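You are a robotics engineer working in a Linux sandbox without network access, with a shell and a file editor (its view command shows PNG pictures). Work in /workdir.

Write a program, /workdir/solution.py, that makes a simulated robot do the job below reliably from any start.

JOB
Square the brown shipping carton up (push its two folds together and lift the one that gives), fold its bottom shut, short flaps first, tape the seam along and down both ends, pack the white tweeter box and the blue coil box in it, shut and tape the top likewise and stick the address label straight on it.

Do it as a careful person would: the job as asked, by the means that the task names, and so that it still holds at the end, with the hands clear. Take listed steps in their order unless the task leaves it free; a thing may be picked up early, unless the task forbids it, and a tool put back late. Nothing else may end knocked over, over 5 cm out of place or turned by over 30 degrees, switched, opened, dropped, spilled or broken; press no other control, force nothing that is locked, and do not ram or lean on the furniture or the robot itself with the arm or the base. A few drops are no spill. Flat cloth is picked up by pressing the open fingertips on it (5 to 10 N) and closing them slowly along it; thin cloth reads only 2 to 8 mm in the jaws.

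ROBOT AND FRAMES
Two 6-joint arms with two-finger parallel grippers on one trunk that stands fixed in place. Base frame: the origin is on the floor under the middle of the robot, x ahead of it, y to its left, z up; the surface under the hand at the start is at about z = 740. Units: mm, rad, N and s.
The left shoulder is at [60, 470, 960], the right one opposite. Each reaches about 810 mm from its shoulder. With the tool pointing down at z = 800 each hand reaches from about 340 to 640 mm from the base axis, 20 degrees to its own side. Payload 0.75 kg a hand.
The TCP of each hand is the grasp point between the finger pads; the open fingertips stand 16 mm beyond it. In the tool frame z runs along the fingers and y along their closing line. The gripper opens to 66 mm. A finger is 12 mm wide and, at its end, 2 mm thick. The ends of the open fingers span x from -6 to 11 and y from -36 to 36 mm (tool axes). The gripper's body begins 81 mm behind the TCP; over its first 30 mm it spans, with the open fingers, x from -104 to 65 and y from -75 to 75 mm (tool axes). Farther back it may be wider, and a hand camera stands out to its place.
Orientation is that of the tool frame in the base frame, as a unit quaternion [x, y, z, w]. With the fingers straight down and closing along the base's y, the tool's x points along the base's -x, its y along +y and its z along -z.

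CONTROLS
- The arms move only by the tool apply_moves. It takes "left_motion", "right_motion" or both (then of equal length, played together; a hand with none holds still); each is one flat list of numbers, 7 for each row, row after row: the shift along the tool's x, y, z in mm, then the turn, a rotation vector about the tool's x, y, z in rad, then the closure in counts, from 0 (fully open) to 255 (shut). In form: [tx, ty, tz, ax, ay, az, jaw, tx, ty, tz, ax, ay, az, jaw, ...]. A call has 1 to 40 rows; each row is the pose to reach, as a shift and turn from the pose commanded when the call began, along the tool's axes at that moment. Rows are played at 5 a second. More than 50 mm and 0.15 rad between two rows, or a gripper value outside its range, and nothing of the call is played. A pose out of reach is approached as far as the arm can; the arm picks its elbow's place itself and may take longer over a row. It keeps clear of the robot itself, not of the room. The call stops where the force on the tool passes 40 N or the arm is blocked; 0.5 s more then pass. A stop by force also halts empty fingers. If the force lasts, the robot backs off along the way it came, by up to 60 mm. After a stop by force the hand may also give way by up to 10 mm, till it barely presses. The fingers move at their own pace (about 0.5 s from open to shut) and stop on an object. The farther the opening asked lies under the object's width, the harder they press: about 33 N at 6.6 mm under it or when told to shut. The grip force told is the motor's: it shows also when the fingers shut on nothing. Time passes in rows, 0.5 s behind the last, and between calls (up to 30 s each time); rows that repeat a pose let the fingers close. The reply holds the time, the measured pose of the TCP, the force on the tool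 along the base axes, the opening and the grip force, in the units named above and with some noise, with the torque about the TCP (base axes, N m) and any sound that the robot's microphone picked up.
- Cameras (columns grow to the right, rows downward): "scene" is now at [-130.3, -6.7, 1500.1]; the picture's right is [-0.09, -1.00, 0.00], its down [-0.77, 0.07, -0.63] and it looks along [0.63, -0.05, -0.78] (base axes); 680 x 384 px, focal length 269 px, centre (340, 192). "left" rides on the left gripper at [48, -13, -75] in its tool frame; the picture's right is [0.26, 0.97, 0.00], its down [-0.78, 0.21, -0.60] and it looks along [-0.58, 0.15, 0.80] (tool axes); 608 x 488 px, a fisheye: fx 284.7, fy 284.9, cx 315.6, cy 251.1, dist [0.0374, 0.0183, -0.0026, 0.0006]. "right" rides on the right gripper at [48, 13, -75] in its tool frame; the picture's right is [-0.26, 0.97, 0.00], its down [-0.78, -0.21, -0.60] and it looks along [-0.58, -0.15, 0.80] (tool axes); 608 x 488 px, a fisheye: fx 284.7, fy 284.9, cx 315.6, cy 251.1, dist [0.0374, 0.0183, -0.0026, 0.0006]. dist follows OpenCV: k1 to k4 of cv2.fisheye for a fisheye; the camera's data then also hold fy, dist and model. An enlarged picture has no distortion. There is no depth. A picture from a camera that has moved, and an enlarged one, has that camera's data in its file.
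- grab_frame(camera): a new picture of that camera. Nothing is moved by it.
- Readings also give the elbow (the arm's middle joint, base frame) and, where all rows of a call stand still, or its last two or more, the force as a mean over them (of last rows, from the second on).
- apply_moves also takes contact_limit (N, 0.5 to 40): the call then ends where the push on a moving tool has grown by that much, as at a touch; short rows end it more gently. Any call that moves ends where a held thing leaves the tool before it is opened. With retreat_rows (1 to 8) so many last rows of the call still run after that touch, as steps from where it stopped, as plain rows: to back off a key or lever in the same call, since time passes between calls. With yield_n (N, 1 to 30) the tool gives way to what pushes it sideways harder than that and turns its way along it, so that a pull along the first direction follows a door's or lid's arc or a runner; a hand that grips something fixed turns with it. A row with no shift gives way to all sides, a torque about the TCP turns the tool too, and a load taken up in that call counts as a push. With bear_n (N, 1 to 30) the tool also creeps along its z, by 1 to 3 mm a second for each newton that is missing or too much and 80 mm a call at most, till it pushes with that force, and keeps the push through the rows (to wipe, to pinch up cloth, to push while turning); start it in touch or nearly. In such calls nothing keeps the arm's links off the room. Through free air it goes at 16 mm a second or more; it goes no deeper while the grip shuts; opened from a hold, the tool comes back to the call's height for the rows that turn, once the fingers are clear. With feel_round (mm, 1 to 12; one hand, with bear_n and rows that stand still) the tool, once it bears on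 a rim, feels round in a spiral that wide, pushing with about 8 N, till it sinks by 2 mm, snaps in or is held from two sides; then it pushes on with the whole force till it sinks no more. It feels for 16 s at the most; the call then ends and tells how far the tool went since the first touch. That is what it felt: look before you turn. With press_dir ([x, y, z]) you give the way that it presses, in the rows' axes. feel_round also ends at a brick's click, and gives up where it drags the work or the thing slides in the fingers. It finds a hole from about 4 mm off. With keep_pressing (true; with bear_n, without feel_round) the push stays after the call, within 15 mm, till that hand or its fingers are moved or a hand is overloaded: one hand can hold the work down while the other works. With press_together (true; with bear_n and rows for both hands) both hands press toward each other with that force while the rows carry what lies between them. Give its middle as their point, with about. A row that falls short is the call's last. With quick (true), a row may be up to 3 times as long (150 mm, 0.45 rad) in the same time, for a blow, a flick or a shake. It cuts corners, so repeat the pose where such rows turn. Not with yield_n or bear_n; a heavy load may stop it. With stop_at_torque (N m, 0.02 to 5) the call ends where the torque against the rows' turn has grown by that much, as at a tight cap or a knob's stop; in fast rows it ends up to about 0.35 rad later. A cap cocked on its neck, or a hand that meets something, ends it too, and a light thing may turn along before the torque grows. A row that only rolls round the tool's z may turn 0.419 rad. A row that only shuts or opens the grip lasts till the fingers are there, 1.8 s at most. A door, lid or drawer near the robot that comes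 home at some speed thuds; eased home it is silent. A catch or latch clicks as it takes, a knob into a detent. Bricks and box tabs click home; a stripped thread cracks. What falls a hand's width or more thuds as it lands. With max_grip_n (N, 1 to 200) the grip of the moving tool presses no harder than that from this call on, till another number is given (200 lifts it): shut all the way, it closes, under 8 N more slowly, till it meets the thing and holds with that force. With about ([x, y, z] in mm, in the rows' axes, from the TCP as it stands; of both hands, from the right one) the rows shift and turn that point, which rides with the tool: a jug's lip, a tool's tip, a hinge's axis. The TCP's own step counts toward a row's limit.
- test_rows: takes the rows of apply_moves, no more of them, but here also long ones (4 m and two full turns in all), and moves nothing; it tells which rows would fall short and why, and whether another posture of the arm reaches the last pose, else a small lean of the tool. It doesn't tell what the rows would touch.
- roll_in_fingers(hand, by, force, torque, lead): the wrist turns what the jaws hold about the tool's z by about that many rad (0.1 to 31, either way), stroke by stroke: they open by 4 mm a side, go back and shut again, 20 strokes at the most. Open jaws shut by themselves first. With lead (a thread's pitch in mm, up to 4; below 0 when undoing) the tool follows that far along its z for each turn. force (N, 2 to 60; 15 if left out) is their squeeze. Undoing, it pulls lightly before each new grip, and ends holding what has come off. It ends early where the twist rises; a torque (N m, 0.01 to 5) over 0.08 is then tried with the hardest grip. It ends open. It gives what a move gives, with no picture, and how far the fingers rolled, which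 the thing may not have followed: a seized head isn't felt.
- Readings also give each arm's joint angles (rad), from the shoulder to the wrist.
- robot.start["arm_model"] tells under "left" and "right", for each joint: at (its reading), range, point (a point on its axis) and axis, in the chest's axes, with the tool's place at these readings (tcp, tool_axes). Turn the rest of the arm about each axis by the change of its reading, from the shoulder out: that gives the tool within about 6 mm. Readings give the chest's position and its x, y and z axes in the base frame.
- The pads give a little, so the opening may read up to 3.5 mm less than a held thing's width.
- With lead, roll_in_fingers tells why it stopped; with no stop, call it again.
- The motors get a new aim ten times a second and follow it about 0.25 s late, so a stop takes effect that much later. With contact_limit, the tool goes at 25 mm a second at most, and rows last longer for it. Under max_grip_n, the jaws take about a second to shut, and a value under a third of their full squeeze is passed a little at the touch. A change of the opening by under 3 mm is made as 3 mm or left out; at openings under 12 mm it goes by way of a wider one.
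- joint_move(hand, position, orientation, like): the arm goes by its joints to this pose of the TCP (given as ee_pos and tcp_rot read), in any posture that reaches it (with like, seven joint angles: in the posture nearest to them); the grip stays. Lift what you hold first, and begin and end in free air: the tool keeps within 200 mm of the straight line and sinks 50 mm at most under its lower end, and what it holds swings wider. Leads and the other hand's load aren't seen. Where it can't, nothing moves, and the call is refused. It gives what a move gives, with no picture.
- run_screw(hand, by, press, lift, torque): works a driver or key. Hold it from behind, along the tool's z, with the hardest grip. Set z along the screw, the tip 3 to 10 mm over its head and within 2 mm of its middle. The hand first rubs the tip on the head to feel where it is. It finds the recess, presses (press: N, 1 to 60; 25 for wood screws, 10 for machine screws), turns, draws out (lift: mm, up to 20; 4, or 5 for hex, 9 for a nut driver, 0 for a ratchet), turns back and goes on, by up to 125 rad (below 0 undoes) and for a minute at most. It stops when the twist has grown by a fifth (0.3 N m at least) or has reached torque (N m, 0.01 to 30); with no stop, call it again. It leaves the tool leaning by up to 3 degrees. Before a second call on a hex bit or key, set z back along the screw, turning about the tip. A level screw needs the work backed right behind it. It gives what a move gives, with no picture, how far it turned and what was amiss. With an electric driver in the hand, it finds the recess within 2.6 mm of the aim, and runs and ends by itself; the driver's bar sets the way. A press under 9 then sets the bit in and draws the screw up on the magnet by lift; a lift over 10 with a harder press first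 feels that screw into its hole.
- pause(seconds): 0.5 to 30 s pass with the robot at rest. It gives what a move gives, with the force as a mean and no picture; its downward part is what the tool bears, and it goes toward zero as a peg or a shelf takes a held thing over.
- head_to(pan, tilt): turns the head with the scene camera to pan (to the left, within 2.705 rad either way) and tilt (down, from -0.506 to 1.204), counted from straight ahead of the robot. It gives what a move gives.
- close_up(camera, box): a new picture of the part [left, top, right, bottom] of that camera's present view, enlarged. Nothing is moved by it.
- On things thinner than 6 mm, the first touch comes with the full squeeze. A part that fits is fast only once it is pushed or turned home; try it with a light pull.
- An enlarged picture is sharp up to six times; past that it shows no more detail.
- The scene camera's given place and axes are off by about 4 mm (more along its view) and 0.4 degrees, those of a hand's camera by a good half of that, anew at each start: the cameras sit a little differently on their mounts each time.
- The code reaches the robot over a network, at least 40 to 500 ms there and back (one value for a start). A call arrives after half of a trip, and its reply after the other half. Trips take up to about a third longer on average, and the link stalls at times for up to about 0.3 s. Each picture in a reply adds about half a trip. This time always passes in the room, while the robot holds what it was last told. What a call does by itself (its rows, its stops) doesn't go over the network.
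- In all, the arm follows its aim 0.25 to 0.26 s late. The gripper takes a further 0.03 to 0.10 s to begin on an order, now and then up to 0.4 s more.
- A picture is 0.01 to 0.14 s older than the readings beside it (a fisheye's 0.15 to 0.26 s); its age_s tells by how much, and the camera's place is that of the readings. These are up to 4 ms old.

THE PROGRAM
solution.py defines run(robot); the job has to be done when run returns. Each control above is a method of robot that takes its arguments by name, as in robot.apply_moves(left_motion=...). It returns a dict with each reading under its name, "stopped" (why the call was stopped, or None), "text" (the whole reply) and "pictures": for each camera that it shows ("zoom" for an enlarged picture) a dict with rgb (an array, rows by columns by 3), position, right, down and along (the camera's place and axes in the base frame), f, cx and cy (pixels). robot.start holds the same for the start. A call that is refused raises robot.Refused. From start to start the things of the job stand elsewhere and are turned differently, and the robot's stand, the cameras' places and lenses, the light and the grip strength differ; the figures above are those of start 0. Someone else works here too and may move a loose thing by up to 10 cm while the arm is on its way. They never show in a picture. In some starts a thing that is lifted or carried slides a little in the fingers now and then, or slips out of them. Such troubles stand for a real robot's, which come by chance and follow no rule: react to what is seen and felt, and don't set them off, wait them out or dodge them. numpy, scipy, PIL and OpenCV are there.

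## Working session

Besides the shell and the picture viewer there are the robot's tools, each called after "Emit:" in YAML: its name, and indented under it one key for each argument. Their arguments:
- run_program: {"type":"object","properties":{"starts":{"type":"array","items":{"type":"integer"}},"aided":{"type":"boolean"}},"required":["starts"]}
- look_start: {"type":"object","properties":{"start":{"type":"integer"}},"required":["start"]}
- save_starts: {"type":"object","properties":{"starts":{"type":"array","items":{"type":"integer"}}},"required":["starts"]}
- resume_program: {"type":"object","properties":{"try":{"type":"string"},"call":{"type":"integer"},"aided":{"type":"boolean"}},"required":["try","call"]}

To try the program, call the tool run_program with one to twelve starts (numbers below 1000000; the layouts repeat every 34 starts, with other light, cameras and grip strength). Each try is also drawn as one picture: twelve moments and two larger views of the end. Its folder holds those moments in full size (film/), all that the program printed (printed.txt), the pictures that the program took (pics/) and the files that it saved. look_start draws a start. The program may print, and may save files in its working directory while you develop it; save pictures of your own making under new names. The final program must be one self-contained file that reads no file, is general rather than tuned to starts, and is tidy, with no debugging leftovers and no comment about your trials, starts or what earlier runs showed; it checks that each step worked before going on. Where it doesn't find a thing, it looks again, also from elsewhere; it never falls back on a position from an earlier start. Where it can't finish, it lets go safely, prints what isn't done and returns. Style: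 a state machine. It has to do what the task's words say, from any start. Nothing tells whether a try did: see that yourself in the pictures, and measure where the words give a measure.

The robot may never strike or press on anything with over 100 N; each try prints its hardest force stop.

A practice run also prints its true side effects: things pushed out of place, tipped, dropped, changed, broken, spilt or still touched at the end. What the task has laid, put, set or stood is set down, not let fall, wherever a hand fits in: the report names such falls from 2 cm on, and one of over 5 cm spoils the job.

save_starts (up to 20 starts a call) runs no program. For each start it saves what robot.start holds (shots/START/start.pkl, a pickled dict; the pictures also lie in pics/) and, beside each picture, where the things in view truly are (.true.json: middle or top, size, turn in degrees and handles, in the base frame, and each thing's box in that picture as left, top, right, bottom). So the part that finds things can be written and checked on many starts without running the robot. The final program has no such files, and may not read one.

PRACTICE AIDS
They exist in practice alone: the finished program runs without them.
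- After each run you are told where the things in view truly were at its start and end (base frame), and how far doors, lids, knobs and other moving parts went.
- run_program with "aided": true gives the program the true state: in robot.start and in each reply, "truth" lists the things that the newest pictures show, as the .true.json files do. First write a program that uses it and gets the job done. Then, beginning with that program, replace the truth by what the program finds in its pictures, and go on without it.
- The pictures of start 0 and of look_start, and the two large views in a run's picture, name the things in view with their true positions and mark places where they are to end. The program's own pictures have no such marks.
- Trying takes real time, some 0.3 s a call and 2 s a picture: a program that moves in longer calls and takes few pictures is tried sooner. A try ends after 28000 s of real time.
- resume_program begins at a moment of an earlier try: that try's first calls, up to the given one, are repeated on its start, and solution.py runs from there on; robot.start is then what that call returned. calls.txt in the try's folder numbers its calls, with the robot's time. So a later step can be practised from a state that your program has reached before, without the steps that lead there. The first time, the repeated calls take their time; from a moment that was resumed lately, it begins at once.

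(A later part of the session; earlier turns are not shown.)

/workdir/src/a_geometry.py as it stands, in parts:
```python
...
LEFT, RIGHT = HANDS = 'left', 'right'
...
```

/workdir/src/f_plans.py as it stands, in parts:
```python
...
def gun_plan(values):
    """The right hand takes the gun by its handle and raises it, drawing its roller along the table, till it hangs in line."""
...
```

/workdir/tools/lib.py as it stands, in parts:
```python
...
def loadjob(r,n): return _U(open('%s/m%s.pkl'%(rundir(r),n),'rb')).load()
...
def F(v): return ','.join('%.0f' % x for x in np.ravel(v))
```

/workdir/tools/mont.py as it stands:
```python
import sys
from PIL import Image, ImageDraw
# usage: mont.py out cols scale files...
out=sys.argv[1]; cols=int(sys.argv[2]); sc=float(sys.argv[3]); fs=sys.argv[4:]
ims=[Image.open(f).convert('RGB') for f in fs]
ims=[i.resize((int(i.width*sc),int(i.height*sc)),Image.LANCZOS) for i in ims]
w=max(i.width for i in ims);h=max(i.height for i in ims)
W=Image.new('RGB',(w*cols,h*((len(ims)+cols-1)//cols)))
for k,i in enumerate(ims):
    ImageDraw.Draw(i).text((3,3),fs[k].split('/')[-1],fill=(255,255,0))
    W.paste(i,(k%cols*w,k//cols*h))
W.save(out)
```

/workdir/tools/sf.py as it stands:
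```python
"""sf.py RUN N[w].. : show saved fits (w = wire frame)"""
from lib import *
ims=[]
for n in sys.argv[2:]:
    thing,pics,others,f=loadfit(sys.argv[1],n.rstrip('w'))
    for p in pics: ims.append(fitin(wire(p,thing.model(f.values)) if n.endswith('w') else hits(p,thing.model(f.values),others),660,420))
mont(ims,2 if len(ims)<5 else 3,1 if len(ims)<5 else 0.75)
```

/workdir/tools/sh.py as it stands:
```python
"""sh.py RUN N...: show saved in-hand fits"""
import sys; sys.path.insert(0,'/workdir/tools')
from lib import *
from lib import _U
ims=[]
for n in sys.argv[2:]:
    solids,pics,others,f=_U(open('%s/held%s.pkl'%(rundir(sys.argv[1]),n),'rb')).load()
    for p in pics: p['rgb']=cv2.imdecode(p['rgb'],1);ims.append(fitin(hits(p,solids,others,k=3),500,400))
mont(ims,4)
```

```bash
cd /workdir/runs; sed -n '/gun 457/,/STATE take_gun 507/p' 108_start12/log.txt | cut -c1-160; echo ======; sed -n '/gun 266/,/STATE take_gun 314/p' 108_start10/log.txt | cut -c1-160; echo =====; sed -n '/STATE take_gun 277/,/STATE tape 327/p' 108_start7/log.txt | cut -c1-160; sed -n '458,462p' 108_start12/calls.txt | cut -c1-300
```

```text
  gun 457 0.64/57 in -21,-38,245 at 353,-297,909 lean 80 side -1 err 7,2,1
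  m 458 r 332,-502,1133 lag -1,-6,-5 g23 F2,-1,-12
  ! 459 stopped in row 22 (right hand): the held thing left the tool; the commanded pose is now the measured one
  m 459 r 434,-677,995 lag 0,0,0 g0 F-4,3,-3
  m 460 l 363,-80,921 lag -0,-0,0 g66 F3,-2,2
  m 461 l 362,-55,963 lag -2,-2,-8 g66 F12,-16,-3
STATE hold_flaps 461 t=1031
  m 462 r 301,-739,1049 lag 1,1,5 g0 F2,0,-8
  see 463 carton 359,-156,-92,90,86,90,90,94 0.98/109 bb=90 bt=2 bw=90 fb=90 lb=90 lw=90 rb=90 rw=90 C 432,-162,866 y87 t90 I 355,-159,911
  see 464 carton 359,-156,-92,90,85,90,90,94 0.98/110 bb=90 bt=2 bw=90 fb=90 lb=90 lw=90 rb=90 rw=90 C 432,-162,866 y87 t90 I 355,-159,911
  m 465 l 362,-78,989 lag 1,0,-4 g60 F-5,10,-1
  see 467 carton 358,-157,-92,90,84,90,86,89 0.88/174 bb=90 bt=2 bw=90 fb=90 lb=90 lw=90 rb=90 rw=90 C 432,-162,866 y87 t90 I 355,-159,911
  m 468 l 362,-79,993 lag 1,-1,-0 g60 F-1,2,-8
  m 469 l 361,-79,933 lag 0,-0,-0 g60 F2,-3,6
  adv 477 24.0 l 362,-81,921 lag 2,-3,11 F8,-6,15
STATE take_gun 477 t=1051
  see 478 tape g 256,-699,-19 0.47/25 
  see 480 tape g 262,-701,-20 0.51/26 
  see 481 tape g 262,-701,-20 0.49/25 
  m 482 r 392,-398,1048 lag 2,-1,-0 g66 F10,-1,5
  m 484 r 301,-739,1046 lag 1,1,2 g66 F-8,10,-9
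  see 485 tape g 396,-685,43 0.00/0 
  see 486 tape g 262,-701,-20 0.51/26 
  m 487 l 362,-81,921 lag -0,0,0 g66 F8,-10,2
  m 488 l 360,-55,965 lag -3,0,-6 g66 F12,-17,-1
STATE hold_flaps 488 t=1074
  see 489 carton 358,-158,-92,90,85,90,90,93 0.99/111 bb=90 bt=2 bw=90 fb=90 lb=90 lw=90 rb=90 rw=90 C 431,-164,866 y88 t90 I 354,-161,911
  see 490 carton 358,-158,-92,90,86,90,90,93 0.99/110 bb=90 bt=2 bw=90 fb=90 lb=90 lw=90 rb=90 rw=90 C 431,-164,866 y88 t90 I 354,-161,911
  m 491 l 362,-81,991 lag 1,-1,-2 g60 F-12,17,-5
  see 493 carton 357,-159,-92,89,83,90,86,87 0.87/174 bb=90 bt=2 bw=90 fb=90 lb=90 lw=90 rb=90 rw=90 C 431,-164,866 y88 t90 I 354,-161,911
  m 494 l 361,-82,987 lag 1,-1,-5 g60 F15,-20,3
  m 495 l 359,-81,991 lag -1,-1,-2 g60 F13,-19,1
  m 496 l 358,-81,993 lag -3,-0,-0 g60 F10,-15,-1
  m 497 l 359,-80,936 lag 0,2,3 g60 F1,-0,5
  adv 507 30.0 l 362,-83,921 lag 2,-1,18 F6,-4,16
STATE take_gun 507 t=1096
======
  gun 266 0.63/51 in 45,-57,234 at 339,-297,908 lean 81 side -0 err 3,1,1
  m 267 r 290,-494,1132 lag -2,-7,-4 g23 F-0,-4,-9
  ! 268 stopped in row 34 (right hand): the held thing left the tool; the commanded pose is now the measured one
  m 268 r 400,-690,940 lag 0,0,0 g0 F-1,-1,0
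  m 269 l 375,-86,923 lag -0,-0,1 g66 F-13,16,-1
  m 270 l 378,-62,967 lag -0,-3,-5 g66 F15,-20,-1
STATE hold_flaps 270 t=661
  m 271 r 300,-744,1048 lag 0,-4,4 g0 F1,-2,-6
  see 272 carton 360,-156,-97,89,89,90,55,54 0.84/88 bb=90 bw=91 fb=90 lb=90 lw=89 rb=90 rw=89 C 282,-147,866 y-97 t90 I 358,-156,911
  see 273 carton 360,-156,-97,89,89,90,57,54 0.86/93 bb=90 bw=91 fb=90 lb=90 lw=89 rb=90 rw=89 C 282,-147,866 y-97 t90 I 358,-156,911
  m 274 l 371,-79,984 lag 2,-1,-9 g60 F-14,19,-5
  see 276 carton 362,-157,-97,89,89,90,60,55 0.65/136 bb=90 bw=91 fb=90 lb=90 lw=89 rb=90 rw=89 C 282,-147,866 y-97 t90 I 358,-156,911
  m 277 l 369,-79,987 lag 1,-0,-6 g60 F13,-16,1
  m 278 l 370,-79,992 lag 1,-0,-1 g60 F13,-16,-0
  m 279 l 369,-84,936 lag -2,-4,3 g60 F0,-3,6
  adv 287 24.0 l 372,-84,921 lag 1,-3,12 F7,-7,14
STATE take_gun 287 t=684
  see 288 tape g 385,-698,21 0.00/0 
  see 290 tape g 517,-812,45 0.00/0 
  see 291 tape g 655,-779,-32 0.11/8 
  m 292 r 392,-397,1046 lag 2,-1,-2 g66 F9,-1,2
  m 294 r 303,-739,1045 lag 3,1,1 g66 F-4,6,-3
  see 295 tape g 507,-775,32 0.11/8 
  see 296 tape g 608,-760,101 0.00/0 
  m 297 l 371,-85,922 lag -1,-1,0 g66 F1,-1,-7
  m 298 l 373,-58,972 lag -1,-0,1 g66 F14,-19,-0
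STATE hold_flaps 298 t=707
  see 299 carton 359,-156,-97,89,89,90,56,53 0.81/87 bb=90 bw=91 fb=90 lb=90 lw=89 rb=90 rw=89 C 281,-148,866 y-97 t90 I 357,-157,911
  see 300 carton 359,-157,-97,89,89,90,58,54 0.87/95 bb=90 bw=91 fb=90 lb=90 lw=89 rb=90 rw=89 C 281,-148,866 y-97 t90 I 357,-157,911
  m 301 l 369,-79,986 lag 1,-0,-7 g60 F-14,20,-6
  see 303 carton 361,-158,-97,89,89,90,61,55 0.64/136 bb=90 bw=91 fb=90 lb=90 lw=89 rb=90 rw=89 C 281,-148,866 y-97 t90 I 357,-157,911
  m 304 l 369,-81,996 lag 1,-2,3 g60 F9,-11,1
  m 305 l 368,-81,996 lag 1,-2,3 g60 F17,-22,4
  m 306 l 368,-80,993 lag -0,-1,0 g60 F18,-24,5
  m 307 l 370,-80,931 lag -0,0,-2 g60 F3,-5,6
  adv 314 21.0 l 372,-82,922 lag 2,-1,9 F6,-4,13
STATE take_gun 314 t=726
=====
STATE take_gun 277 t=654
  see 278 tape g 374,-724,16 0.79/46 
  m 279 r 376,-723,832 lag 1,1,-8 g66 F1,-1,5
  see 281 tape g 376,-727,17 0.71/82 
  see 282 carton 367,-157,-97,90,90,90,90,95 0.88/107 bb=89 bt=4 bw=91 fb=90 ft=-2 lb=90 lw=89 rb=90 rw=89 C 286,-146,866 y-96 t90 I 362,-154,911
  m 283 r 380,-722,744 lag 4,4,-6 g66 F3,-3,6
  m 284 r 381,-723,744 lag 5,4,-6 g20 F2,-2,6
  m 286 r 436,-567,1105 lag 2,-5,-9 g19 F4,-1,-9
STATE tape 286 t=677
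  gun 288 0.00/0 in 4,-37,242 at 478,-588,891 lean 10 side 10 err -65,-19,-49
  m 289 r 431,-571,1157 lag 2,-2,-8 g19 F-18,6,-21
  m 291 r 376,-724,744 lag 0,3,-6 g19 F-8,7,4
  m 292 r 377,-724,744 lag 1,3,-6 g66 F-7,5,5
  m 293 r 378,-725,835 lag 2,2,-5 g66 F1,-1,-8
  m 294 l 382,-87,931 lag 3,-3,10 g66 F-3,3,-3
  m 295 l 382,-58,967 lag 1,-0,-3 g66 F14,-15,-2
STATE hold_flaps 295 t=701
  m 296 r 300,-741,1036 lag 0,-1,-8 g66 F1,0,-9
  see 297 carton 363,-156,-97,89,90,90,53,53 0.96/98 bb=52 bt=2 bw=91 fb=53 lb=88 lw=89 rb=88 rw=89 C 285,-146,866 y-96 t90 I 361,-154,911
  see 298 carton 363,-156,-97,89,90,90,53,54 0.96/96 bb=52 bt=2 bw=91 fb=53 lb=88 lw=89 rb=88 rw=89 C 285,-146,866 y-96 t90 I 361,-154,911
  m 299 l 377,-78,994 lag 4,1,1 g60 F-14,19,-5
  see 301 carton 366,-157,-97,89,90,90,54,54 0.92/181 bb=52 bt=2 bw=91 fb=53 lb=88 lw=89 rb=88 rw=89 C 285,-146,866 y-96 t90 I 361,-154,911
  m 302 l 372,-78,991 lag -0,1,-1 g60 F-4,4,-8
  m 303 l 370,-81,992 lag -2,-2,-1 g60 F16,-20,4
  m 304 l 371,-80,992 lag -2,-1,-1 g60 F14,-18,2
  m 305 l 376,-79,939 lag 1,-0,6 g60 F3,-4,10
  adv 318 39.0 l 380,-81,921 lag 5,-2,27 F1,4,19
STATE take_gun 318 t=732
  see 319 tape g 373,-725,18 0.76/41 
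  m 320 r 374,-725,835 lag 0,-1,-5 g66 F-2,2,3
  see 322 tape g 375,-727,19 0.71/84 
  see 323 carton 368,-157,-97,90,90,90,90,96 1.00/109 bb=89 bt=3 bw=90 fb=90 lb=90 lw=90 rb=90 rw=90 C 286,-147,866 y-96 t90 I 363,-155,911
  m 324 r 379,-725,748 lag 4,3,-2 g66 F2,-2,6
  m 325 r 379,-724,747 lag 4,3,-3 g22 F-4,2,5
  m 327 r 435,-568,1110 lag 1,-6,-5 g22 F0,-2,-14
STATE tape 327 t=754
458 1022.4 s apply_moves
459 1027.8 s apply_moves
460 1029.0 s apply_moves
461 1031.1 s apply_moves
462 1034.3 s apply_moves
```

```bash
cd /workdir; python3 tools/sf.py 108_start12 478w 480w; cp scratch/m.png scratch/m1.png;  python3 tools/sf.py 108_start10 288w 290w; python3 tools/mont.py scratch/m2.png 1 0.8 scratch/m1.png scratch/m.png; cat runs/108_start12/printed.txt | cut -c1-600; ls runs/108_start12/film runs/108_start12/pics | head -30
```

```text
survey 0 | make_room 60 | lay_out 87 | push_open 192 | raise_fold 224 | overbend 226 | stand_up 237 | fold_short 264 | fold_long 278 | hold_flaps 296 | take_gun 316 | tape 325 | check_tape 346 | hold_flaps 350 | take_gun 432 | tape 441 | tape: the right hand has lost what it held
hold_flaps 461 | take_gun 477 | take_gun: the tape gun cannot be found
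hold_flaps 488 | take_gun 507 | take_gun: the tape gun cannot be found
hold_flaps 518 | take_gun 532 | take_gun: the tape gun cannot be found
tidy_up 543 | Not done: shut the bottom, pack the boxes, shut the top, stick the label on straight.
calls 566
runs/108_start12/film:
00_0s.png
01_19s.png
02_47s.png
03_111s.png
04_183s.png
05_279s.png
06_439s.png
07_609s.png
08_754s.png
09_938s.png
10_1052s.png
11_1202s.png

runs/108_start12/pics:
000_left.json
000_left.png
000_right.json
000_right.png
000_scene.json
000_scene.png
008_scene.json
008_scene.png
009_scene.json
009_scene.png
010_zoom.json
010_zoom.png
011_scene.json
011_scene.png
012_zoom.json
```

View /workdir/scratch/m2.png

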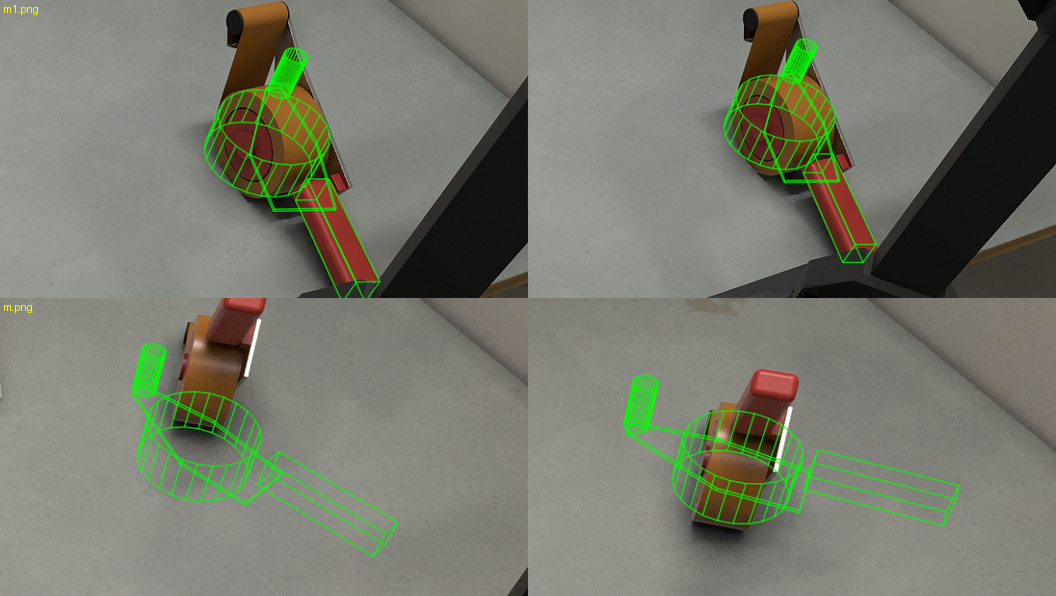

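```bash
cd /workdir/runs; for d in 101_start* 10[2-8]_start*; do awk -v d=$d '/^STATE/{s=$2} /held thing left/{ if (s!~/fold_short/) {print d, s, $0; getline; print "      ", $0} }' $d/log.txt | cut -c1-150; done; grep -h "slipped\|lost" 10*/printed.txt | sed 's/.*| //' | sort | uniq -c; grep -n -A25 "STATE pack" 108_start11/log.txt | grep -B12 -A3 "g0\b" | head -50 | cut -c1-140
```

```text
102_start1 make_room   ! 72 stopped in row 5 (left hand): the held thing left the tool; the commanded pose is now the measured one
         m 72 l 302,80,749 lag 0,0,0 g0 F-1,2,-1
102_start13 make_room   ! 73 stopped in row 8 (left hand): the held thing left the tool; the commanded pose is now the measured one
         m 73 l 323,174,747 lag 0,0,0 g0 F1,-2,-0
102_start25 make_room   ! 71 stopped in row 8 (left hand): the held thing left the tool; the commanded pose is now the measured one
         m 71 l 305,38,750 lag 0,0,0 g0 F-2,-0,-1
102_start25 make_room   ! 85 stopped in row 10 (left hand): the held thing left the tool; the commanded pose is now the measured one
         m 85 l 303,86,747 lag 0,0,0 g0 F-4,4,-0
102_start28 make_room   ! 70 stopped in row 8 (left hand): the held thing left the tool; the commanded pose is now the measured one
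         m 70 l 360,194,749 lag 0,0,0 g0 F-2,0,-0
102_start5 hold_flaps   ! 334 stopped in row 25 (right hand): the held thing left the tool; the commanded pose is now the measured one
         m 334 r 341,-333,946 lag 0,0,0 g0 F-4,1,-2
102_start8 make_room   ! 70 stopped in row 9 (left hand): the held thing left the tool; the commanded pose is now the measured one
         m 70 l 358,125,748 lag 0,0,0 g0 F-3,3,-0
106_start11 make_room   ! 77 stopped in row 6 (left hand): the held thing left the tool; the commanded pose is now the measured one
         m 77 l 371,21,752 lag 0,0,0 g0 F-4,4,-0
106_start11 make_room   ! 98 stopped in row 13 (left hand): the held thing left the tool; the commanded pose is now the measured one
         m 98 l 369,95,749 lag 0,0,0 g0 F-4,6,-1
106_start11 make_room   ! 120 stopped in row 13 (left hand): the held thing left the tool; the commanded pose is now the measured one
         m 120 l 375,151,751 lag 0,0,0 g0 F-2,2,0
106_start15 tape   ! 250 stopped in row 26 (right hand): the held thing left the tool; the commanded pose is now the measured one
         m 250 r 382,-722,928 lag 0,0,0 g0 F-0,1,0
106_start19 make_room   ! 80 stopped in row 13 (left hand): the held thing left the tool; the commanded pose is now the measured one
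         m 80 l 394,163,750 lag 0,0,0 g0 F-3,2,1
106_start2 tape   ! 297 stopped in row 18 (right hand): the held thing left the tool; the commanded pose is now the measured one
         m 297 r 487,-628,1007 lag 0,0,0 g0 F-5,2,-4
106_start24 make_room   ! 78 stopped in row 12 (left hand): the held thing left the tool; the commanded pose is now the measured one
         m 78 l 422,160,745 lag 0,0,0 g0 F2,0,0
106_start25 make_room   ! 78 stopped in row 10 (left hand): the held thing left the tool; the commanded pose is now the measured one
         m 78 l 306,58,748 lag 0,0,0 g0 F-1,0,0
106_start31 make_room   ! 77 stopped in row 14 (left hand): the held thing left the tool; the commanded pose is now the measured one
         m 77 l 396,154,746 lag 0,0,0 g0 F-4,2,-1
106_start5 make_room   ! 81 stopped in row 10 (left hand): the held thing left the tool; the commanded pose is now the measured one
         m 81 l 437,198,749 lag 0,0,0 g0 F6,-4,-0
106_start6 make_room   ! 77 stopped in row 14 (left hand): the held thing left the tool; the commanded pose is now the measured one
         m 77 l 412,202,748 lag 0,0,0 g1 F-5,3,-1
108_start10 tape   ! 268 stopped in row 34 (right hand): the held thing left the tool; the commanded pose is now the measured one
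         m 268 r 400,-690,940 lag 0,0,0 g0 F-1,-1,0
108_start11 pack2   ! 540 stopped in row 6 (right hand): the held thing left the tool; the commanded pose is now the measured one
         m 540 r 408,50,841 lag 0,0,0 g40 F-18,-24,-2
108_start12 tape   ! 459 stopped in row 22 (right hand): the held thing left the tool; the commanded pose is now the measured one
         m 459 r 434,-677,995 lag 0,0,0 g0 F-4,3,-3
      1 pack: the white box has slipped
      4 tape: the right hand has lost what it heldawk: fatal: cannot open file `107_start4/log.txt' for reading: No such file or directory
```

```bash
cd /workdir/runs; grep -B8 -A14 "! 297" 106_start2/log.txt | cut -c1-150; echo ....; grep -B6 -A8 "! 250" 106_start15/log.txt | cut -c1-150; echo ...; grep -B12 -A22 "! 540" 108_start11/log.txt | cut -c1-150; cd ../tools; python3 - <<'E'
from lib import *
for r,n in (('108_start12',441),('108_start10',250),('106_start2',None)):
    if n:
        j=loadjob(r,n); print(r,j.gun_home,[F(p.place) for p in gun_plan(j.gun_home)[RIGHT]])
E
```

```text
  gun 285 0.74/62 in 40,-36,245 at 372,-169,965 lean 26 side -5 err -1,2,3
  m 286 r 371,-229,1171 lag 5,0,-6 g22 F15,6,9
  gun 288 0.81/69 in 35,-37,249 at 387,-174,946 lean 22 side 1 err 2,2,1
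  m 290 r 325,-560,987 lag 3,1,-6 g22 F-4,9,-1
  gun 292 0.62/48 in 35,-38,248 at 362,-339,919 lean 81 side 1 err 2,-1,1
  m 293 r 327,-553,977 lag 1,-1,-6 g22 F-0,-3,1
  gun 295 0.71/60 in 31,-38,246 at 366,-333,906 lean 80 side 1 err 3,-2,1
  m 296 r 329,-536,1136 lag -1,-8,-6 g23 F0,-3,-10
  ! 297 stopped in row 18 (right hand): the held thing left the tool; the commanded pose is now the measured one
  m 297 r 487,-628,1007 lag 0,0,0 g0 F-5,2,-4
  m 298 l 386,-111,917 lag 0,0,0 g60 F-15,20,-3
  m 299 l 386,-86,961 lag -2,-1,-5 g60 F15,-20,0
STATE hold_flaps 299 t=663
  see 300 carton 382,-193,-95,88,90,90,90,86 0.90/142 bb=90 bw=92 fb=90 lb=90 lw=88 rb=90 rw=88 C 306,-183,862 y-95 t88 I 381,-190,909
  see 301 carton 382,-193,-95,88,90,90,90,85 0.89/140 bb=90 bw=92 fb=90 lb=90 lw=88 rb=90 rw=88 C 306,-183,862 y-95 t88 I 381,-190,909
  m 302 l 394,-56,928 lag -1,-0,-7 g0 F3,-4,6
  m 303 r 374,-334,933 lag 4,-4,-1 g0 F13,0,-3
  see 306 carton 383,-193,-96,88,90,90,94,94 0.78/241 bb=90 bw=92 fb=90 lb=90 lw=88 rb=90 rw=88 C 306,-183,862 y-95 t88 I 381,-190,909
  m 307 l 395,-66,854 lag -0,0,-5 g0 F3,-2,4 r 375,-324,858 lag 4,-4,-2 g0 F1,-1,6
  m 308 l 394,-67,855 lag -1,-1,-5 g0 F11,-14,-4 r 373,-320,857 lag 1,-0,-2 g0 F12,0,-6
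  m 309 l 394,-66,857 lag -2,-0,-3 g0 F16,-21,-2 r 370,-319,858 lag -1,1,-2 g0 F9,0,-9
  m 310 l 394,-65,860 lag -1,1,0 g0 F-2,1,-9 r 370,-319,861 lag -1,1,1 g0 F7,2,-7
  m 311 l 395,-79,859 lag 1,1,-1 g0 F-16,21,0
....
  m 243 r 342,-725,747 lag 5,6,-3 g66 F2,-2,7
  m 244 r 342,-725,746 lag 5,6,-4 g22 F2,-1,7
  m 246 r 433,-564,1110 lag 0,-4,-4 g22 F-11,3,-12
STATE tape 246 t=644
  gun 248 0.30/28 in 4,-37,242 at 473,-592,891 lean 10 side 10 err 30,6,1
  m 249 r 427,-564,1165 lag 1,1,-4 g22 F-13,5,-18
  ! 250 stopped in row 26 (right hand): the held thing left the tool; the commanded pose is now the measured one
  m 250 r 382,-722,928 lag 0,0,0 g0 F-0,1,0
  m 251 l 370,-78,925 lag 1,-1,3 g60 F-8,10,4
  m 252 l 374,-51,962 lag 1,-1,-8 g60 F12,-17,-2
STATE hold_flaps 252 t=657
  see 253 carton 367,-149,-98,88,90,90,90,93 0.95/148 bb=54 bw=92 fb=53 lb=90 lw=88 rb=89 rw=88 C 289,-138,866 y-99 t90 I 365,-150,911
  m 254 r 299,-744,1045 lag -1,-4,1 g0 F-0,-2,-7
  see 255 carton 367,-150,-98,88,90,90,90,94 0.94/149 bb=54 bw=92 fb=53 lb=90 lw=88 rb=89 rw=88 C 289,-138,866 y-99 t90 I 365,-150,911
  m 256 l 380,-72,977 lag 2,-0,-10 g48 F-13,17,-4
...
  m 526 l 343,101,745 lag 3,1,4 g17 F10,-10,-6
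  m 527 l 340,100,833 lag -0,0,3 g17 F0,2,-9
  m 528 l 238,228,1025 lag -2,-2,1 g17 F7,-9,3
  see 529 tray 365,38,17 0.97/64 
  see 530 white 408,53,15 1.00/41 
  see 531 blue 323,26,-161 1.00/44 
  see 532 white 408,53,15 0.98/41 
  m 534 r 409,55,847 lag 1,2,-1 g66 F-1,-0,4
  see 536 white 407,52,15 0.91/71 
  m 537 r 407,53,805 lag -1,1,0 g66 F3,4,4
  m 538 r 408,52,774 lag 0,-0,1 g66 F5,6,5
  m 539 r 407,52,772 lag -1,-0,-1 g55 F2,2,5
  ! 540 stopped in row 6 (right hand): the held thing left the tool; the commanded pose is now the measured one
  m 540 r 408,50,841 lag 0,0,0 g40 F-18,-24,-2
  m 542 r 355,-283,792 lag 0,6,-0 g0 F4,2,6
  m 543 r 355,-278,791 lag 0,4,-0 g12 F-4,-3,5
  m 544 r 340,-281,846 lag -1,2,-3 g12 F1,-1,-10
STATE pack2 544 t=1228
  see 545 carton 322,-288,-85,91,1,-1,-0,-11 0.93/152 bb=90 bt=-10 bw=92 fb=90 lb=90 lw=88 rb=90 rw=88 C 245,-298,792 y96 t90 I 321,-291,748
  see 546 tray 366,39,17 0.94/61 
  see 547 white 409,48,13 1.00/37 
  see 548 blue 323,26,-161 1.00/44 
  see 549 white 409,48,13 1.00/37 
  m 550 r 410,50,847 lag 1,3,-1 g66 F-16,-20,1
  see 552 white 408,47,13 0.89/65 
  m 553 r 411,51,808 lag 2,4,3 g66 F6,7,5
  m 554 r 408,48,803 lag -1,1,-2 g66 F-13,-15,1
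  m 555 r 407,46,804 lag -1,-1,-1 g66 F-5,-5,-8
  m 556 r 408,47,804 lag -1,-1,-1 g66 F-3,-3,-7
  m 557 r 409,49,777 lag 1,2,4 g66 F5,6,5
  m 558 r 409,49,775 lag 1,1,2 g55 F-3,-4,5
  m 560 r 338,-281,792 lag -3,5,-0 g55 F4,3,5
  m 561 r 341,-281,773 lag -1,5,4 g55 F-2,-2,17
  m 562 r 341,-281,773 lag -1,5,4 g66 F-0,-2,2
  m 563 r 337,-283,975 lag -4,3,-3 g66 F-0,0,-9
108_start12 [ 294.2 -727.5   19.4] ['294,-727,856', '294,-727,766', '284,-731,829', '289,-729,885', '300,-726,917', '325,-717,939', '374,-699,969', '429,-680,984', '429,-680,1024', '430,-560,1130']
108_start10 [ 385.2 -698.1   21.4] ['385,-698,856', '385,-698,766', '358,-709,829', '346,-713,885', '345,-714,917', '370,-704,939', '418,-685,969', '472,-664,984', '472,-664,1024', '430,-560,1130']
```

```bash
cd /workdir; python3 tools/sh.py 108_start7 288 329; cp scratch/m.png scratch/m1.png; python3 tools/sh.py 106_start15 248; cp scratch/m.png scratch/m3.png;  python3 tools/mont.py scratch/m2.png 1 0.9 scratch/m1.png scratch/m3.png; grep "see .* tape g" runs/106_start2/log.txt | tail -8;  grep "see .* tape g" runs/106_start15/log.txt | head -12
```

```text
  see 456 tape g 323,-583,-58 0.74/52 
  see 459 tape g 326,-583,-58 0.56/58 
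  see 710 tape g 320,-581,-58 0.74/52 
  see 713 tape g 321,-580,-57 0.60/55 
  see 823 tape g 326,-588,-58 0.77/54 
  see 826 tape g 328,-587,-58 0.52/46 
  see 828 tape g 325,-587,-58 0.66/46 
  see 831 tape g 328,-587,-58 0.58/52 
  see 17 tape g 332,-728,8 0.80/49 
  see 238 tape g 337,-731,8 0.91/52 
  see 241 tape g 337,-732,9 0.78/90 
  see 270 tape g 337,-732,9 0.00/0 
  see 272 tape g 398,-648,-44 0.55/36 
  see 273 tape g 397,-649,-45 0.51/36 
  see 277 tape g 193,-708,89 0.00/0 
  see 278 tape g 758,104,33 0.00/0 
  see 298 tape g 337,-732,9 0.00/0 
  see 300 tape g 401,-627,-47 0.38/21 
  see 301 tape g 408,-631,-47 0.39/22 
  see 305 tape g 193,-708,89 0.00/0 
```

View /workdir/scratch/m2.png

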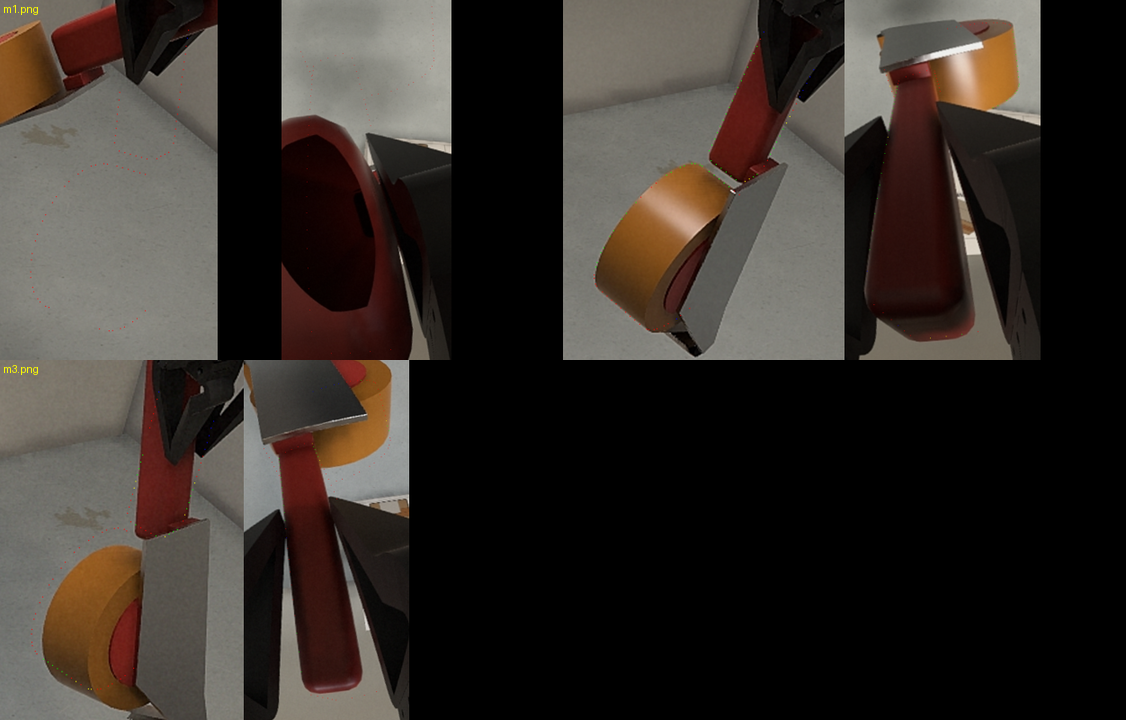

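```bash
cd /workdir/runs; for d in 106_start* 108_start*; do awk -v d=$d '/^STATE take_gun/{p=1} p&&/^  m .* r /{a=b;b=c;c=$4" "$6" "$7} p&&/^  gun/{print d, "grip", b, "| up", c, "|", $3,$5; p=0}' $d/log.txt; done | awk '{split($3,a,","); print $1, "z="a[3], $4, $5, $10, $12, $13}' | sort -k2,2 | column -c 200 | head -50
```

```text
bash: column: command not found
```

```bash
cd /workdir/runs; for d in 106_start* 108_start*; do awk -v d=$d '/^STATE take_gun/{p=1} p&&/^  m .* r /{a=b;b=c;c=$4" "$6" "$7} p&&/^  gun/{print d, "grip", b, "| up", c, "|", $3,$5; p=0}' $d/log.txt; done | awk '{split($3,a,","); sub(/_start/,"/",$1); print a[3], $1, $4, $5, $10, $13}' | sort -n | paste - - 
```

```text
743 108/31 2,4,-7 g22 g22 -21,-37,246	744 106/1 1,4,-6 g22 g22 44,-45,243
744 108/7 5,4,-6 g20 g19 4,-37,242	745 106/14 -0,3,-5 g22 g22 46,-35,252
745 106/31 3,5,-5 g22 g22 35,-24,243	745 108/10 3,4,-5 g22 g22 42,-35,242
746 106/1 -0,2,-4 g22 g22 41,-41,248	746 106/14 4,3,-4 g22 g22 43,-34,247
746 106/15 5,6,-4 g22 g22 4,-37,242	746 106/24 -1,3,-4 g22 g22 43,-37,250
746 108/16 2,3,-4 g22 g22 -17,-38,243	746 108/17 0,2,-4 g22 g22 -20,-42,248
746 108/19 2,0,-4 g22 g22 -22,-40,242	746 108/6 2,3,-4 g22 g22 -23,-36,247
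747 106/14 1,4,-3 g22 g22 38,-33,250	747 106/2 3,5,-3 g22 g22 31,-40,245
747 106/25 1,5,-3 g22 g22 70,-37,237	747 106/25 3,3,-3 g22 g22 48,-39,240
747 106/25 3,3,-3 g22 g22 56,-33,240	747 106/31 3,4,-3 g22 g22 24,-34,244
747 108/11 -1,2,-3 g22 g22 -23,-36,249	747 108/11 1,0,-3 g22 g22 -22,-37,250
747 108/12 -0,2,-3 g22 g22 -18,-35,248	747 108/14 1,4,-3 g22 g22 -26,-35,251
747 108/15 3,2,-3 g22 g22 -3,-36,247	747 108/19 0,3,-3 g22 g22 -25,-41,242
747 108/7 4,3,-3 g22 g22 -6,-40,244	748 106/1 -1,4,-2 g22 g22 50,-43,247
748 106/14 3,3,-2 g22 g22 27,-34,250	748 106/14 3,3,-2 g22 g22 47,-33,246
748 106/19 1,2,-2 g22 g22 25,-36,243	748 106/24 -0,3,-2 g22 g22 29,-36,247
748 106/5 2,3,-2 g22 g22 39,-31,246	748 108/11 -0,-0,-2 g22 g22 -27,-44,249
748 108/14 1,2,-2 g22 g22 -26,-34,254	748 108/14 3,4,-2 g22 g22 -21,-34,251
748 108/14 3,4,-2 g22 g22 -23,-34,251	748 108/17 1,2,-2 g22 g22 -16,-44,244
748 108/17 3,1,-2 g22 g22 -18,-40,240	748 108/17 3,3,-2 g22 g22 7,-36,244
748 108/18 4,3,-2 g22 g22 -20,-36,251	748 108/18 4,3,-2 g22 g22 -26,-36,251
748 108/18 4,5,-2 g22 g22 -16,-33,249	748 108/19 2,1,-2 g22 g22 -2,-40,245
748 108/31 1,4,-2 g22 g22 -19,-37,245	748 108/6 1,2,-2 g22 g22 -22,-38,246
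748 108/7 1,5,-2 g22 g22 -2,-38,248	749 106/1 1,2,-1 g22 g22 34,-38,250
749 106/2 2,3,-1 g22 g22 8,-34,255	749 106/24 1,7,-1 g22 g22 30,-30,247
749 106/24 2,3,-1 g22 g22 26,-32,247	749 106/25 3,3,-1 g22 g22 40,-38,242
749 106/25 4,2,-1 g22 g22 36,-35,241	749 106/25 4,2,-1 g22 g22 54,-37,240
749 106/5 1,2,-1 g22 g22 37,-36,245	749 106/5 2,3,-1 g22 g22 42,-34,247
749 108/11 1,1,-1 g22 g22 -28,-41,249	749 108/12 3,-0,-1 g22 g22 -24,-37,249
749 108/15 2,3,-1 g22 g22 -19,-38,248	749 108/16 -0,2,-1 g22 g22 -8,-41,244
749 108/16 2,2,-1 g22 g22 -17,-40,247	749 108/17 2,1,-1 g22 g22 -11,-41,244
749 108/18 2,2,-1 g22 g22 -23,-36,252	749 108/7 4,3,-1 g22 g22 -14,-40,244
750 106/2 1,-1,0 g22 g22 0,-33,245	750 106/2 2,4,-0 g22 g22 17,-33,253
750 108/16 0,2,-0 g22 g22 -17,-41,246	750 108/7 3,3,0 g22 g22 -18,-39,245
750 108/7 4,4,0 g22 g22 -15,-39,244	751 106/15 1,-4,1 g22 g22 18,-33,250
751 106/2 4,-1,1 g22 g22 -8,-33,246	751 106/5 3,1,1 g22 g22 30,-35,248
751 108/19 3,3,1 g22 g22 -19,-32,247	
```

```bash
cd /workdir/runs; sed -n '/STATE take_gun 425/,/STATE take_gun 476/p' 108_start7/log.txt | cut -c1-150 | head -30; echo; awk '/STATE take_gun/{n++} n==2' 108_start17/log.txt | cut -c1-150 | head -34; ls 108_start7/pics | grep -E "^45[0-9]_right.png"; ls 108_start17/pics | grep -E "^(38|39)[0-9]_right.png"
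```

```text
STATE take_gun 425 t=990
  see 426 tape g 379,-723,17 0.79/46 
  m 427 r 378,-723,838 lag -0,-0,-2 g66 F1,-1,6
  see 429 tape g 380,-726,18 0.70/81 
  see 430 carton 361,-160,-94,91,90,90,90,95 0.99/107 bb=90 bw=90 fb=90 lb=90 lw=90 rb=90 rw=90 C 433,-163,866 y87 t90 I 357,-159,911
  m 431 r 381,-722,749 lag 1,5,-1 g66 F-2,0,6
  m 432 r 381,-721,748 lag 1,5,-2 g22 F-4,3,6
  m 434 r 434,-567,1109 lag -0,-5,-5 g22 F4,-1,-10
STATE tape 434 t=1014
  gun 436 0.60/56 in -2,-38,248 at 486,-587,887 lean 10 side 10 err -4,-0,-0
  m 438 r 356,-211,1188 lag 2,-4,-1 g22 F-10,-7,-16
  gun 440 0.77/57 in 1,-41,237 at 358,-147,972 lean 24 side -3 err -2,-0,4
  m 441 r 353,-195,1166 lag 2,-4,-2 g22 F3,1,5
  gun 443 0.72/50 in 5,-40,239 at 359,-139,948 lean 22 side -1 err -1,-0,4
  m 445 r 329,-517,989 lag -1,2,-3 g22 F-7,9,-2
  gun 447 0.61/54 in -10,-41,242 at 368,-303,921 lean 80 side 7 err -1,-2,1
  m 448 r 327,-515,977 lag -1,-1,-3 g22 F-7,6,0
  gun 450 0.58/45 in -15,-44,239 at 358,-302,904 lean 79 side 2 err -0,-2,2
  m 451 r 327,-500,1130 lag -2,-5,-3 g24 F0,-2,-12
  m 453 r 378,-727,751 lag 2,0,1 g22 F-13,8,9
  m 454 r 379,-727,749 lag 3,0,-1 g66 F-11,7,5
  m 455 r 376,-724,838 lag 0,3,-2 g66 F-1,2,-10
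STATE check_tape 455 t=1074
  m 456 l 367,-82,983 lag 1,-0,-5 g60 F-0,1,-10
  see 457 carton 361,-159,-93,91,90,90,90,95 1.00/117 bb=90 bw=90 fb=90 lb=90 lw=90 rb=90 rw=90 C 433,-161,866 y88 t90 I 357,-158,911
  m 458 r 350,-376,993 lag -0,-2,-0 g66 F12,3,1
STATE hold_flaps 459 t=0
  m 460 r 299,-739,1041 lag -1,1,-3 g66 F-8,11,-7
  see 461 carton 361,-159,-93,91,90,90,90,95 0.99/117 bb=90 bw=90 fb=90 lb=90 lw=90 rb=90 rw=90 C 433,-161,866 y88 t90 I 357,-158,911
  see 462 carton 361,-159,-93,91,90,90,90,95 0.99/117 bb=90 bw=90 fb=90 lb=90 lw=90 rb=90 rw=90 C 433,-161,866 y88 t90 I 357,-158,911

STATE take_gun 356 t=822
  see 357 tape g 337,-680,5 0.77/44 
  m 358 r 337,-679,838 lag -1,1,-2 g66 F2,-2,6
  see 360 tape g 337,-680,5 0.76/88 
  see 361 carton 363,-157,-94,91,85,89,90,93 0.99/111 bb=90 bw=90 fb=90 lb=90 lw=90 rb=90 rw=90 C 440,-161,866 y87 t90 I 364,-157,911
  m 362 r 339,-680,749 lag 2,1,-1 g66 F5,-4,5
  m 363 r 339,-680,749 lag 2,1,-1 g22 F0,-1,5
  m 365 r 432,-565,1108 lag -0,-5,-6 g22 F4,-1,-8
STATE tape 365 t=844
  gun 367 0.27/25 in -11,-41,244 at 487,-596,891 lean 13 side 13 err -8,1,3
  m 369 r 360,-207,1183 lag 3,-4,-4 g22 F-15,-9,-20
  gun 371 0.75/63 in -23,-42,244 at 375,-138,964 lean 26 side -0 err 1,0,0
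  m 372 r 354,-192,1174 lag 5,-3,-2 g22 F-14,-10,-20
  gun 374 0.78/60 in -23,-39,243 at 364,-136,952 lean 22 side -1 err -2,1,2
  m 376 r 323,-516,989 lag -1,3,-5 g22 F-6,9,-3
  gun 378 0.73/61 in -32,-39,246 at 363,-299,920 lean 80 side 6 err -1,-3,0
  m 379 r 330,-518,978 lag -1,-1,-5 g22 F-9,9,-2
  gun 381 0.64/47 in -35,-39,242 at 357,-299,907 lean 80 side 0 err -1,-2,1
  m 382 r 333,-500,1134 lag -0,-7,-4 g23 F1,2,-13
  m 384 r 335,-681,750 lag 0,-0,-0 g22 F-12,6,11
  m 385 r 337,-681,748 lag 2,-0,-2 g66 F-9,6,4
  m 386 r 336,-681,837 lag 1,-0,-3 g66 F-2,2,-9
STATE check_tape 386 t=902
  m 387 l 366,-80,986 lag -2,-0,-2 g60 F-0,-0,-8
  see 388 carton 363,-157,-93,91,86,89,90,95 0.96/104 bb=90 bw=90 fb=90 lb=90 lw=90 rb=90 rw=90 C 440,-160,866 y87 t90 I 363,-156,911
  m 389 r 352,-372,994 lag 1,-0,1 g66 F-1,1,-8
STATE hold_flaps 390 t=0
  m 391 r 301,-739,1040 lag 1,0,-4 g66 F-8,10,-7
  see 392 carton 363,-157,-93,91,86,89,90,94 0.97/116 bb=90 bw=90 fb=90 lb=90 lw=90 rb=90 rw=90 C 440,-160,866 y87 t90 I 363,-156,911
  see 393 carton 363,-157,-93,91,86,89,90,93 0.97/116 bb=90 bw=90 fb=90 lb=90 lw=90 rb=90 rw=90 C 440,-160,866 y87 t90 I 363,-156,911
  m 394 l 367,-79,994 lag -0,-0,1 g60 F5,-6,-2
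  see 396 carton 362,-156,-93,91,85,89,91,90 0.77/171 bb=90 bw=90 fb=90 lb=90 lw=90 rb=90 rw=90 C 440,-160,866 y87 t90 I 363,-156,911
  m 397 l 367,-79,933 lag 0,-0,-0 g60 F3,-3,6
  adv 404 21.0 l 368,-82,921 lag 2,-3,9 F10,-8,14
```

```bash
cd /workdir/runs; ls 108_start7/pics | tail -3; ls 108_start7/pics | grep -E "^4[5-6][0-9]_.*png";  ls 108_start17/pics | grep -E "^3[8-9][0-9]_.*png"; ls 108_start17/pics | grep png | wc -l; ls 108_start17/pics | grep png | tail -40 | tr '\n' ' '
```

```text
965_right.png
980_zoom.json
980_zoom.png
459_zoom.png
461_zoom.png
463_zoom.png
464_left.png
384_zoom.png
386_zoom.png
388_zoom.png
389_left.png
266
797_left.png 798_right.png 814_zoom.png 816_zoom.png 818_zoom.png 819_left.png 832_zoom.png 834_zoom.png 835_right.png 836_zoom.png 841_zoom.png 842_right.png 845_zoom.png 846_right.png 848_zoom.png 849_right.png 852_zoom.png 853_right.png 855_zoom.png 856_right.png 863_zoom.png 866_right.png 869_zoom.png 870_zoom.png 871_zoom.png 873_zoom.png 874_left.png 884_zoom.png 885_right.png 887_zoom.png 888_right.png 893_zoom.png 894_right.png 911_zoom.png 941_zoom.png 942_zoom.png 943_zoom.png 945_zoom.png 946_left.png 965_zoom.png 
```

```bash
cd /workdir/runs; ls 108_start7/pics | grep -E "^(39|4[0-9]|5[01])[0-9]_right.png" | tr '\n' ' '; echo; ls 108_start17/pics | grep -E "^(2[6-9]|3[0-9]|4[0-5])[0-9]_right.png" | tr '\n' ' '; grep -E "STATE (check_tape|lay_over|hold_flaps)" 108_start7/log.txt 108_start17/log.txt | cut -d: -f2 | tr '\n' '|'
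```

```text
397_right.png 407_right.png 427_right.png 446_right.png 477_right.png 485_right.png 489_right.png 492_right.png 496_right.png 499_right.png 509_right.png 
281_right.png 289_right.png 293_right.png 296_right.png 301_right.png 304_right.png 314_right.png 322_right.png 345_right.png 367_right.png 406_right.png 413_right.png 418_right.png 421_right.png 425_right.png 428_right.png 438_right.png 456_right.png STATE hold_flaps 251 t=614|STATE hold_flaps 295 t=701|STATE check_tape 348 t=816|STATE hold_flaps 352 t=0|STATE check_tape 455 t=1074|STATE hold_flaps 459 t=0|STATE check_tape 506 t=1195|STATE lay_over 510 t=0|STATE hold_flaps2 697 t=1599|STATE check_tape2 753 t=1719|STATE hold_flaps2 757 t=0|STATE check_tape2 869 t=1979|STATE hold_flaps 216 t=530|STATE check_tape 268 t=644|STATE hold_flaps 272 t=0|STATE check_tape 386 t=902|STATE hold_flaps 390 t=0|STATE check_tape 434 t=1015|STATE lay_over 438 t=0|STATE hold_flaps2 633 t=1416|STATE check_tape2 686 t=1529|STATE hold_flaps2 690 t=0|STATE check_tape2 801 t=1776|
```

```bash
cd /workdir; python3 tools/sf.py 108_start7 457 ; cp scratch/m.png scratch/m1.png; python3 tools/sf.py 108_start17 388; cp scratch/m.png scratch/m3.png; python3 tools/mont.py scratch/m2.png 2 1 scratch/m1.png scratch/m3.png runs/108_start7/pics/464_left.png runs/108_start17/pics/389_left.png runs/108_start7/pics/509_right.png runs/108_start17/pics/438_right.png
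```

```text
(no output)
```

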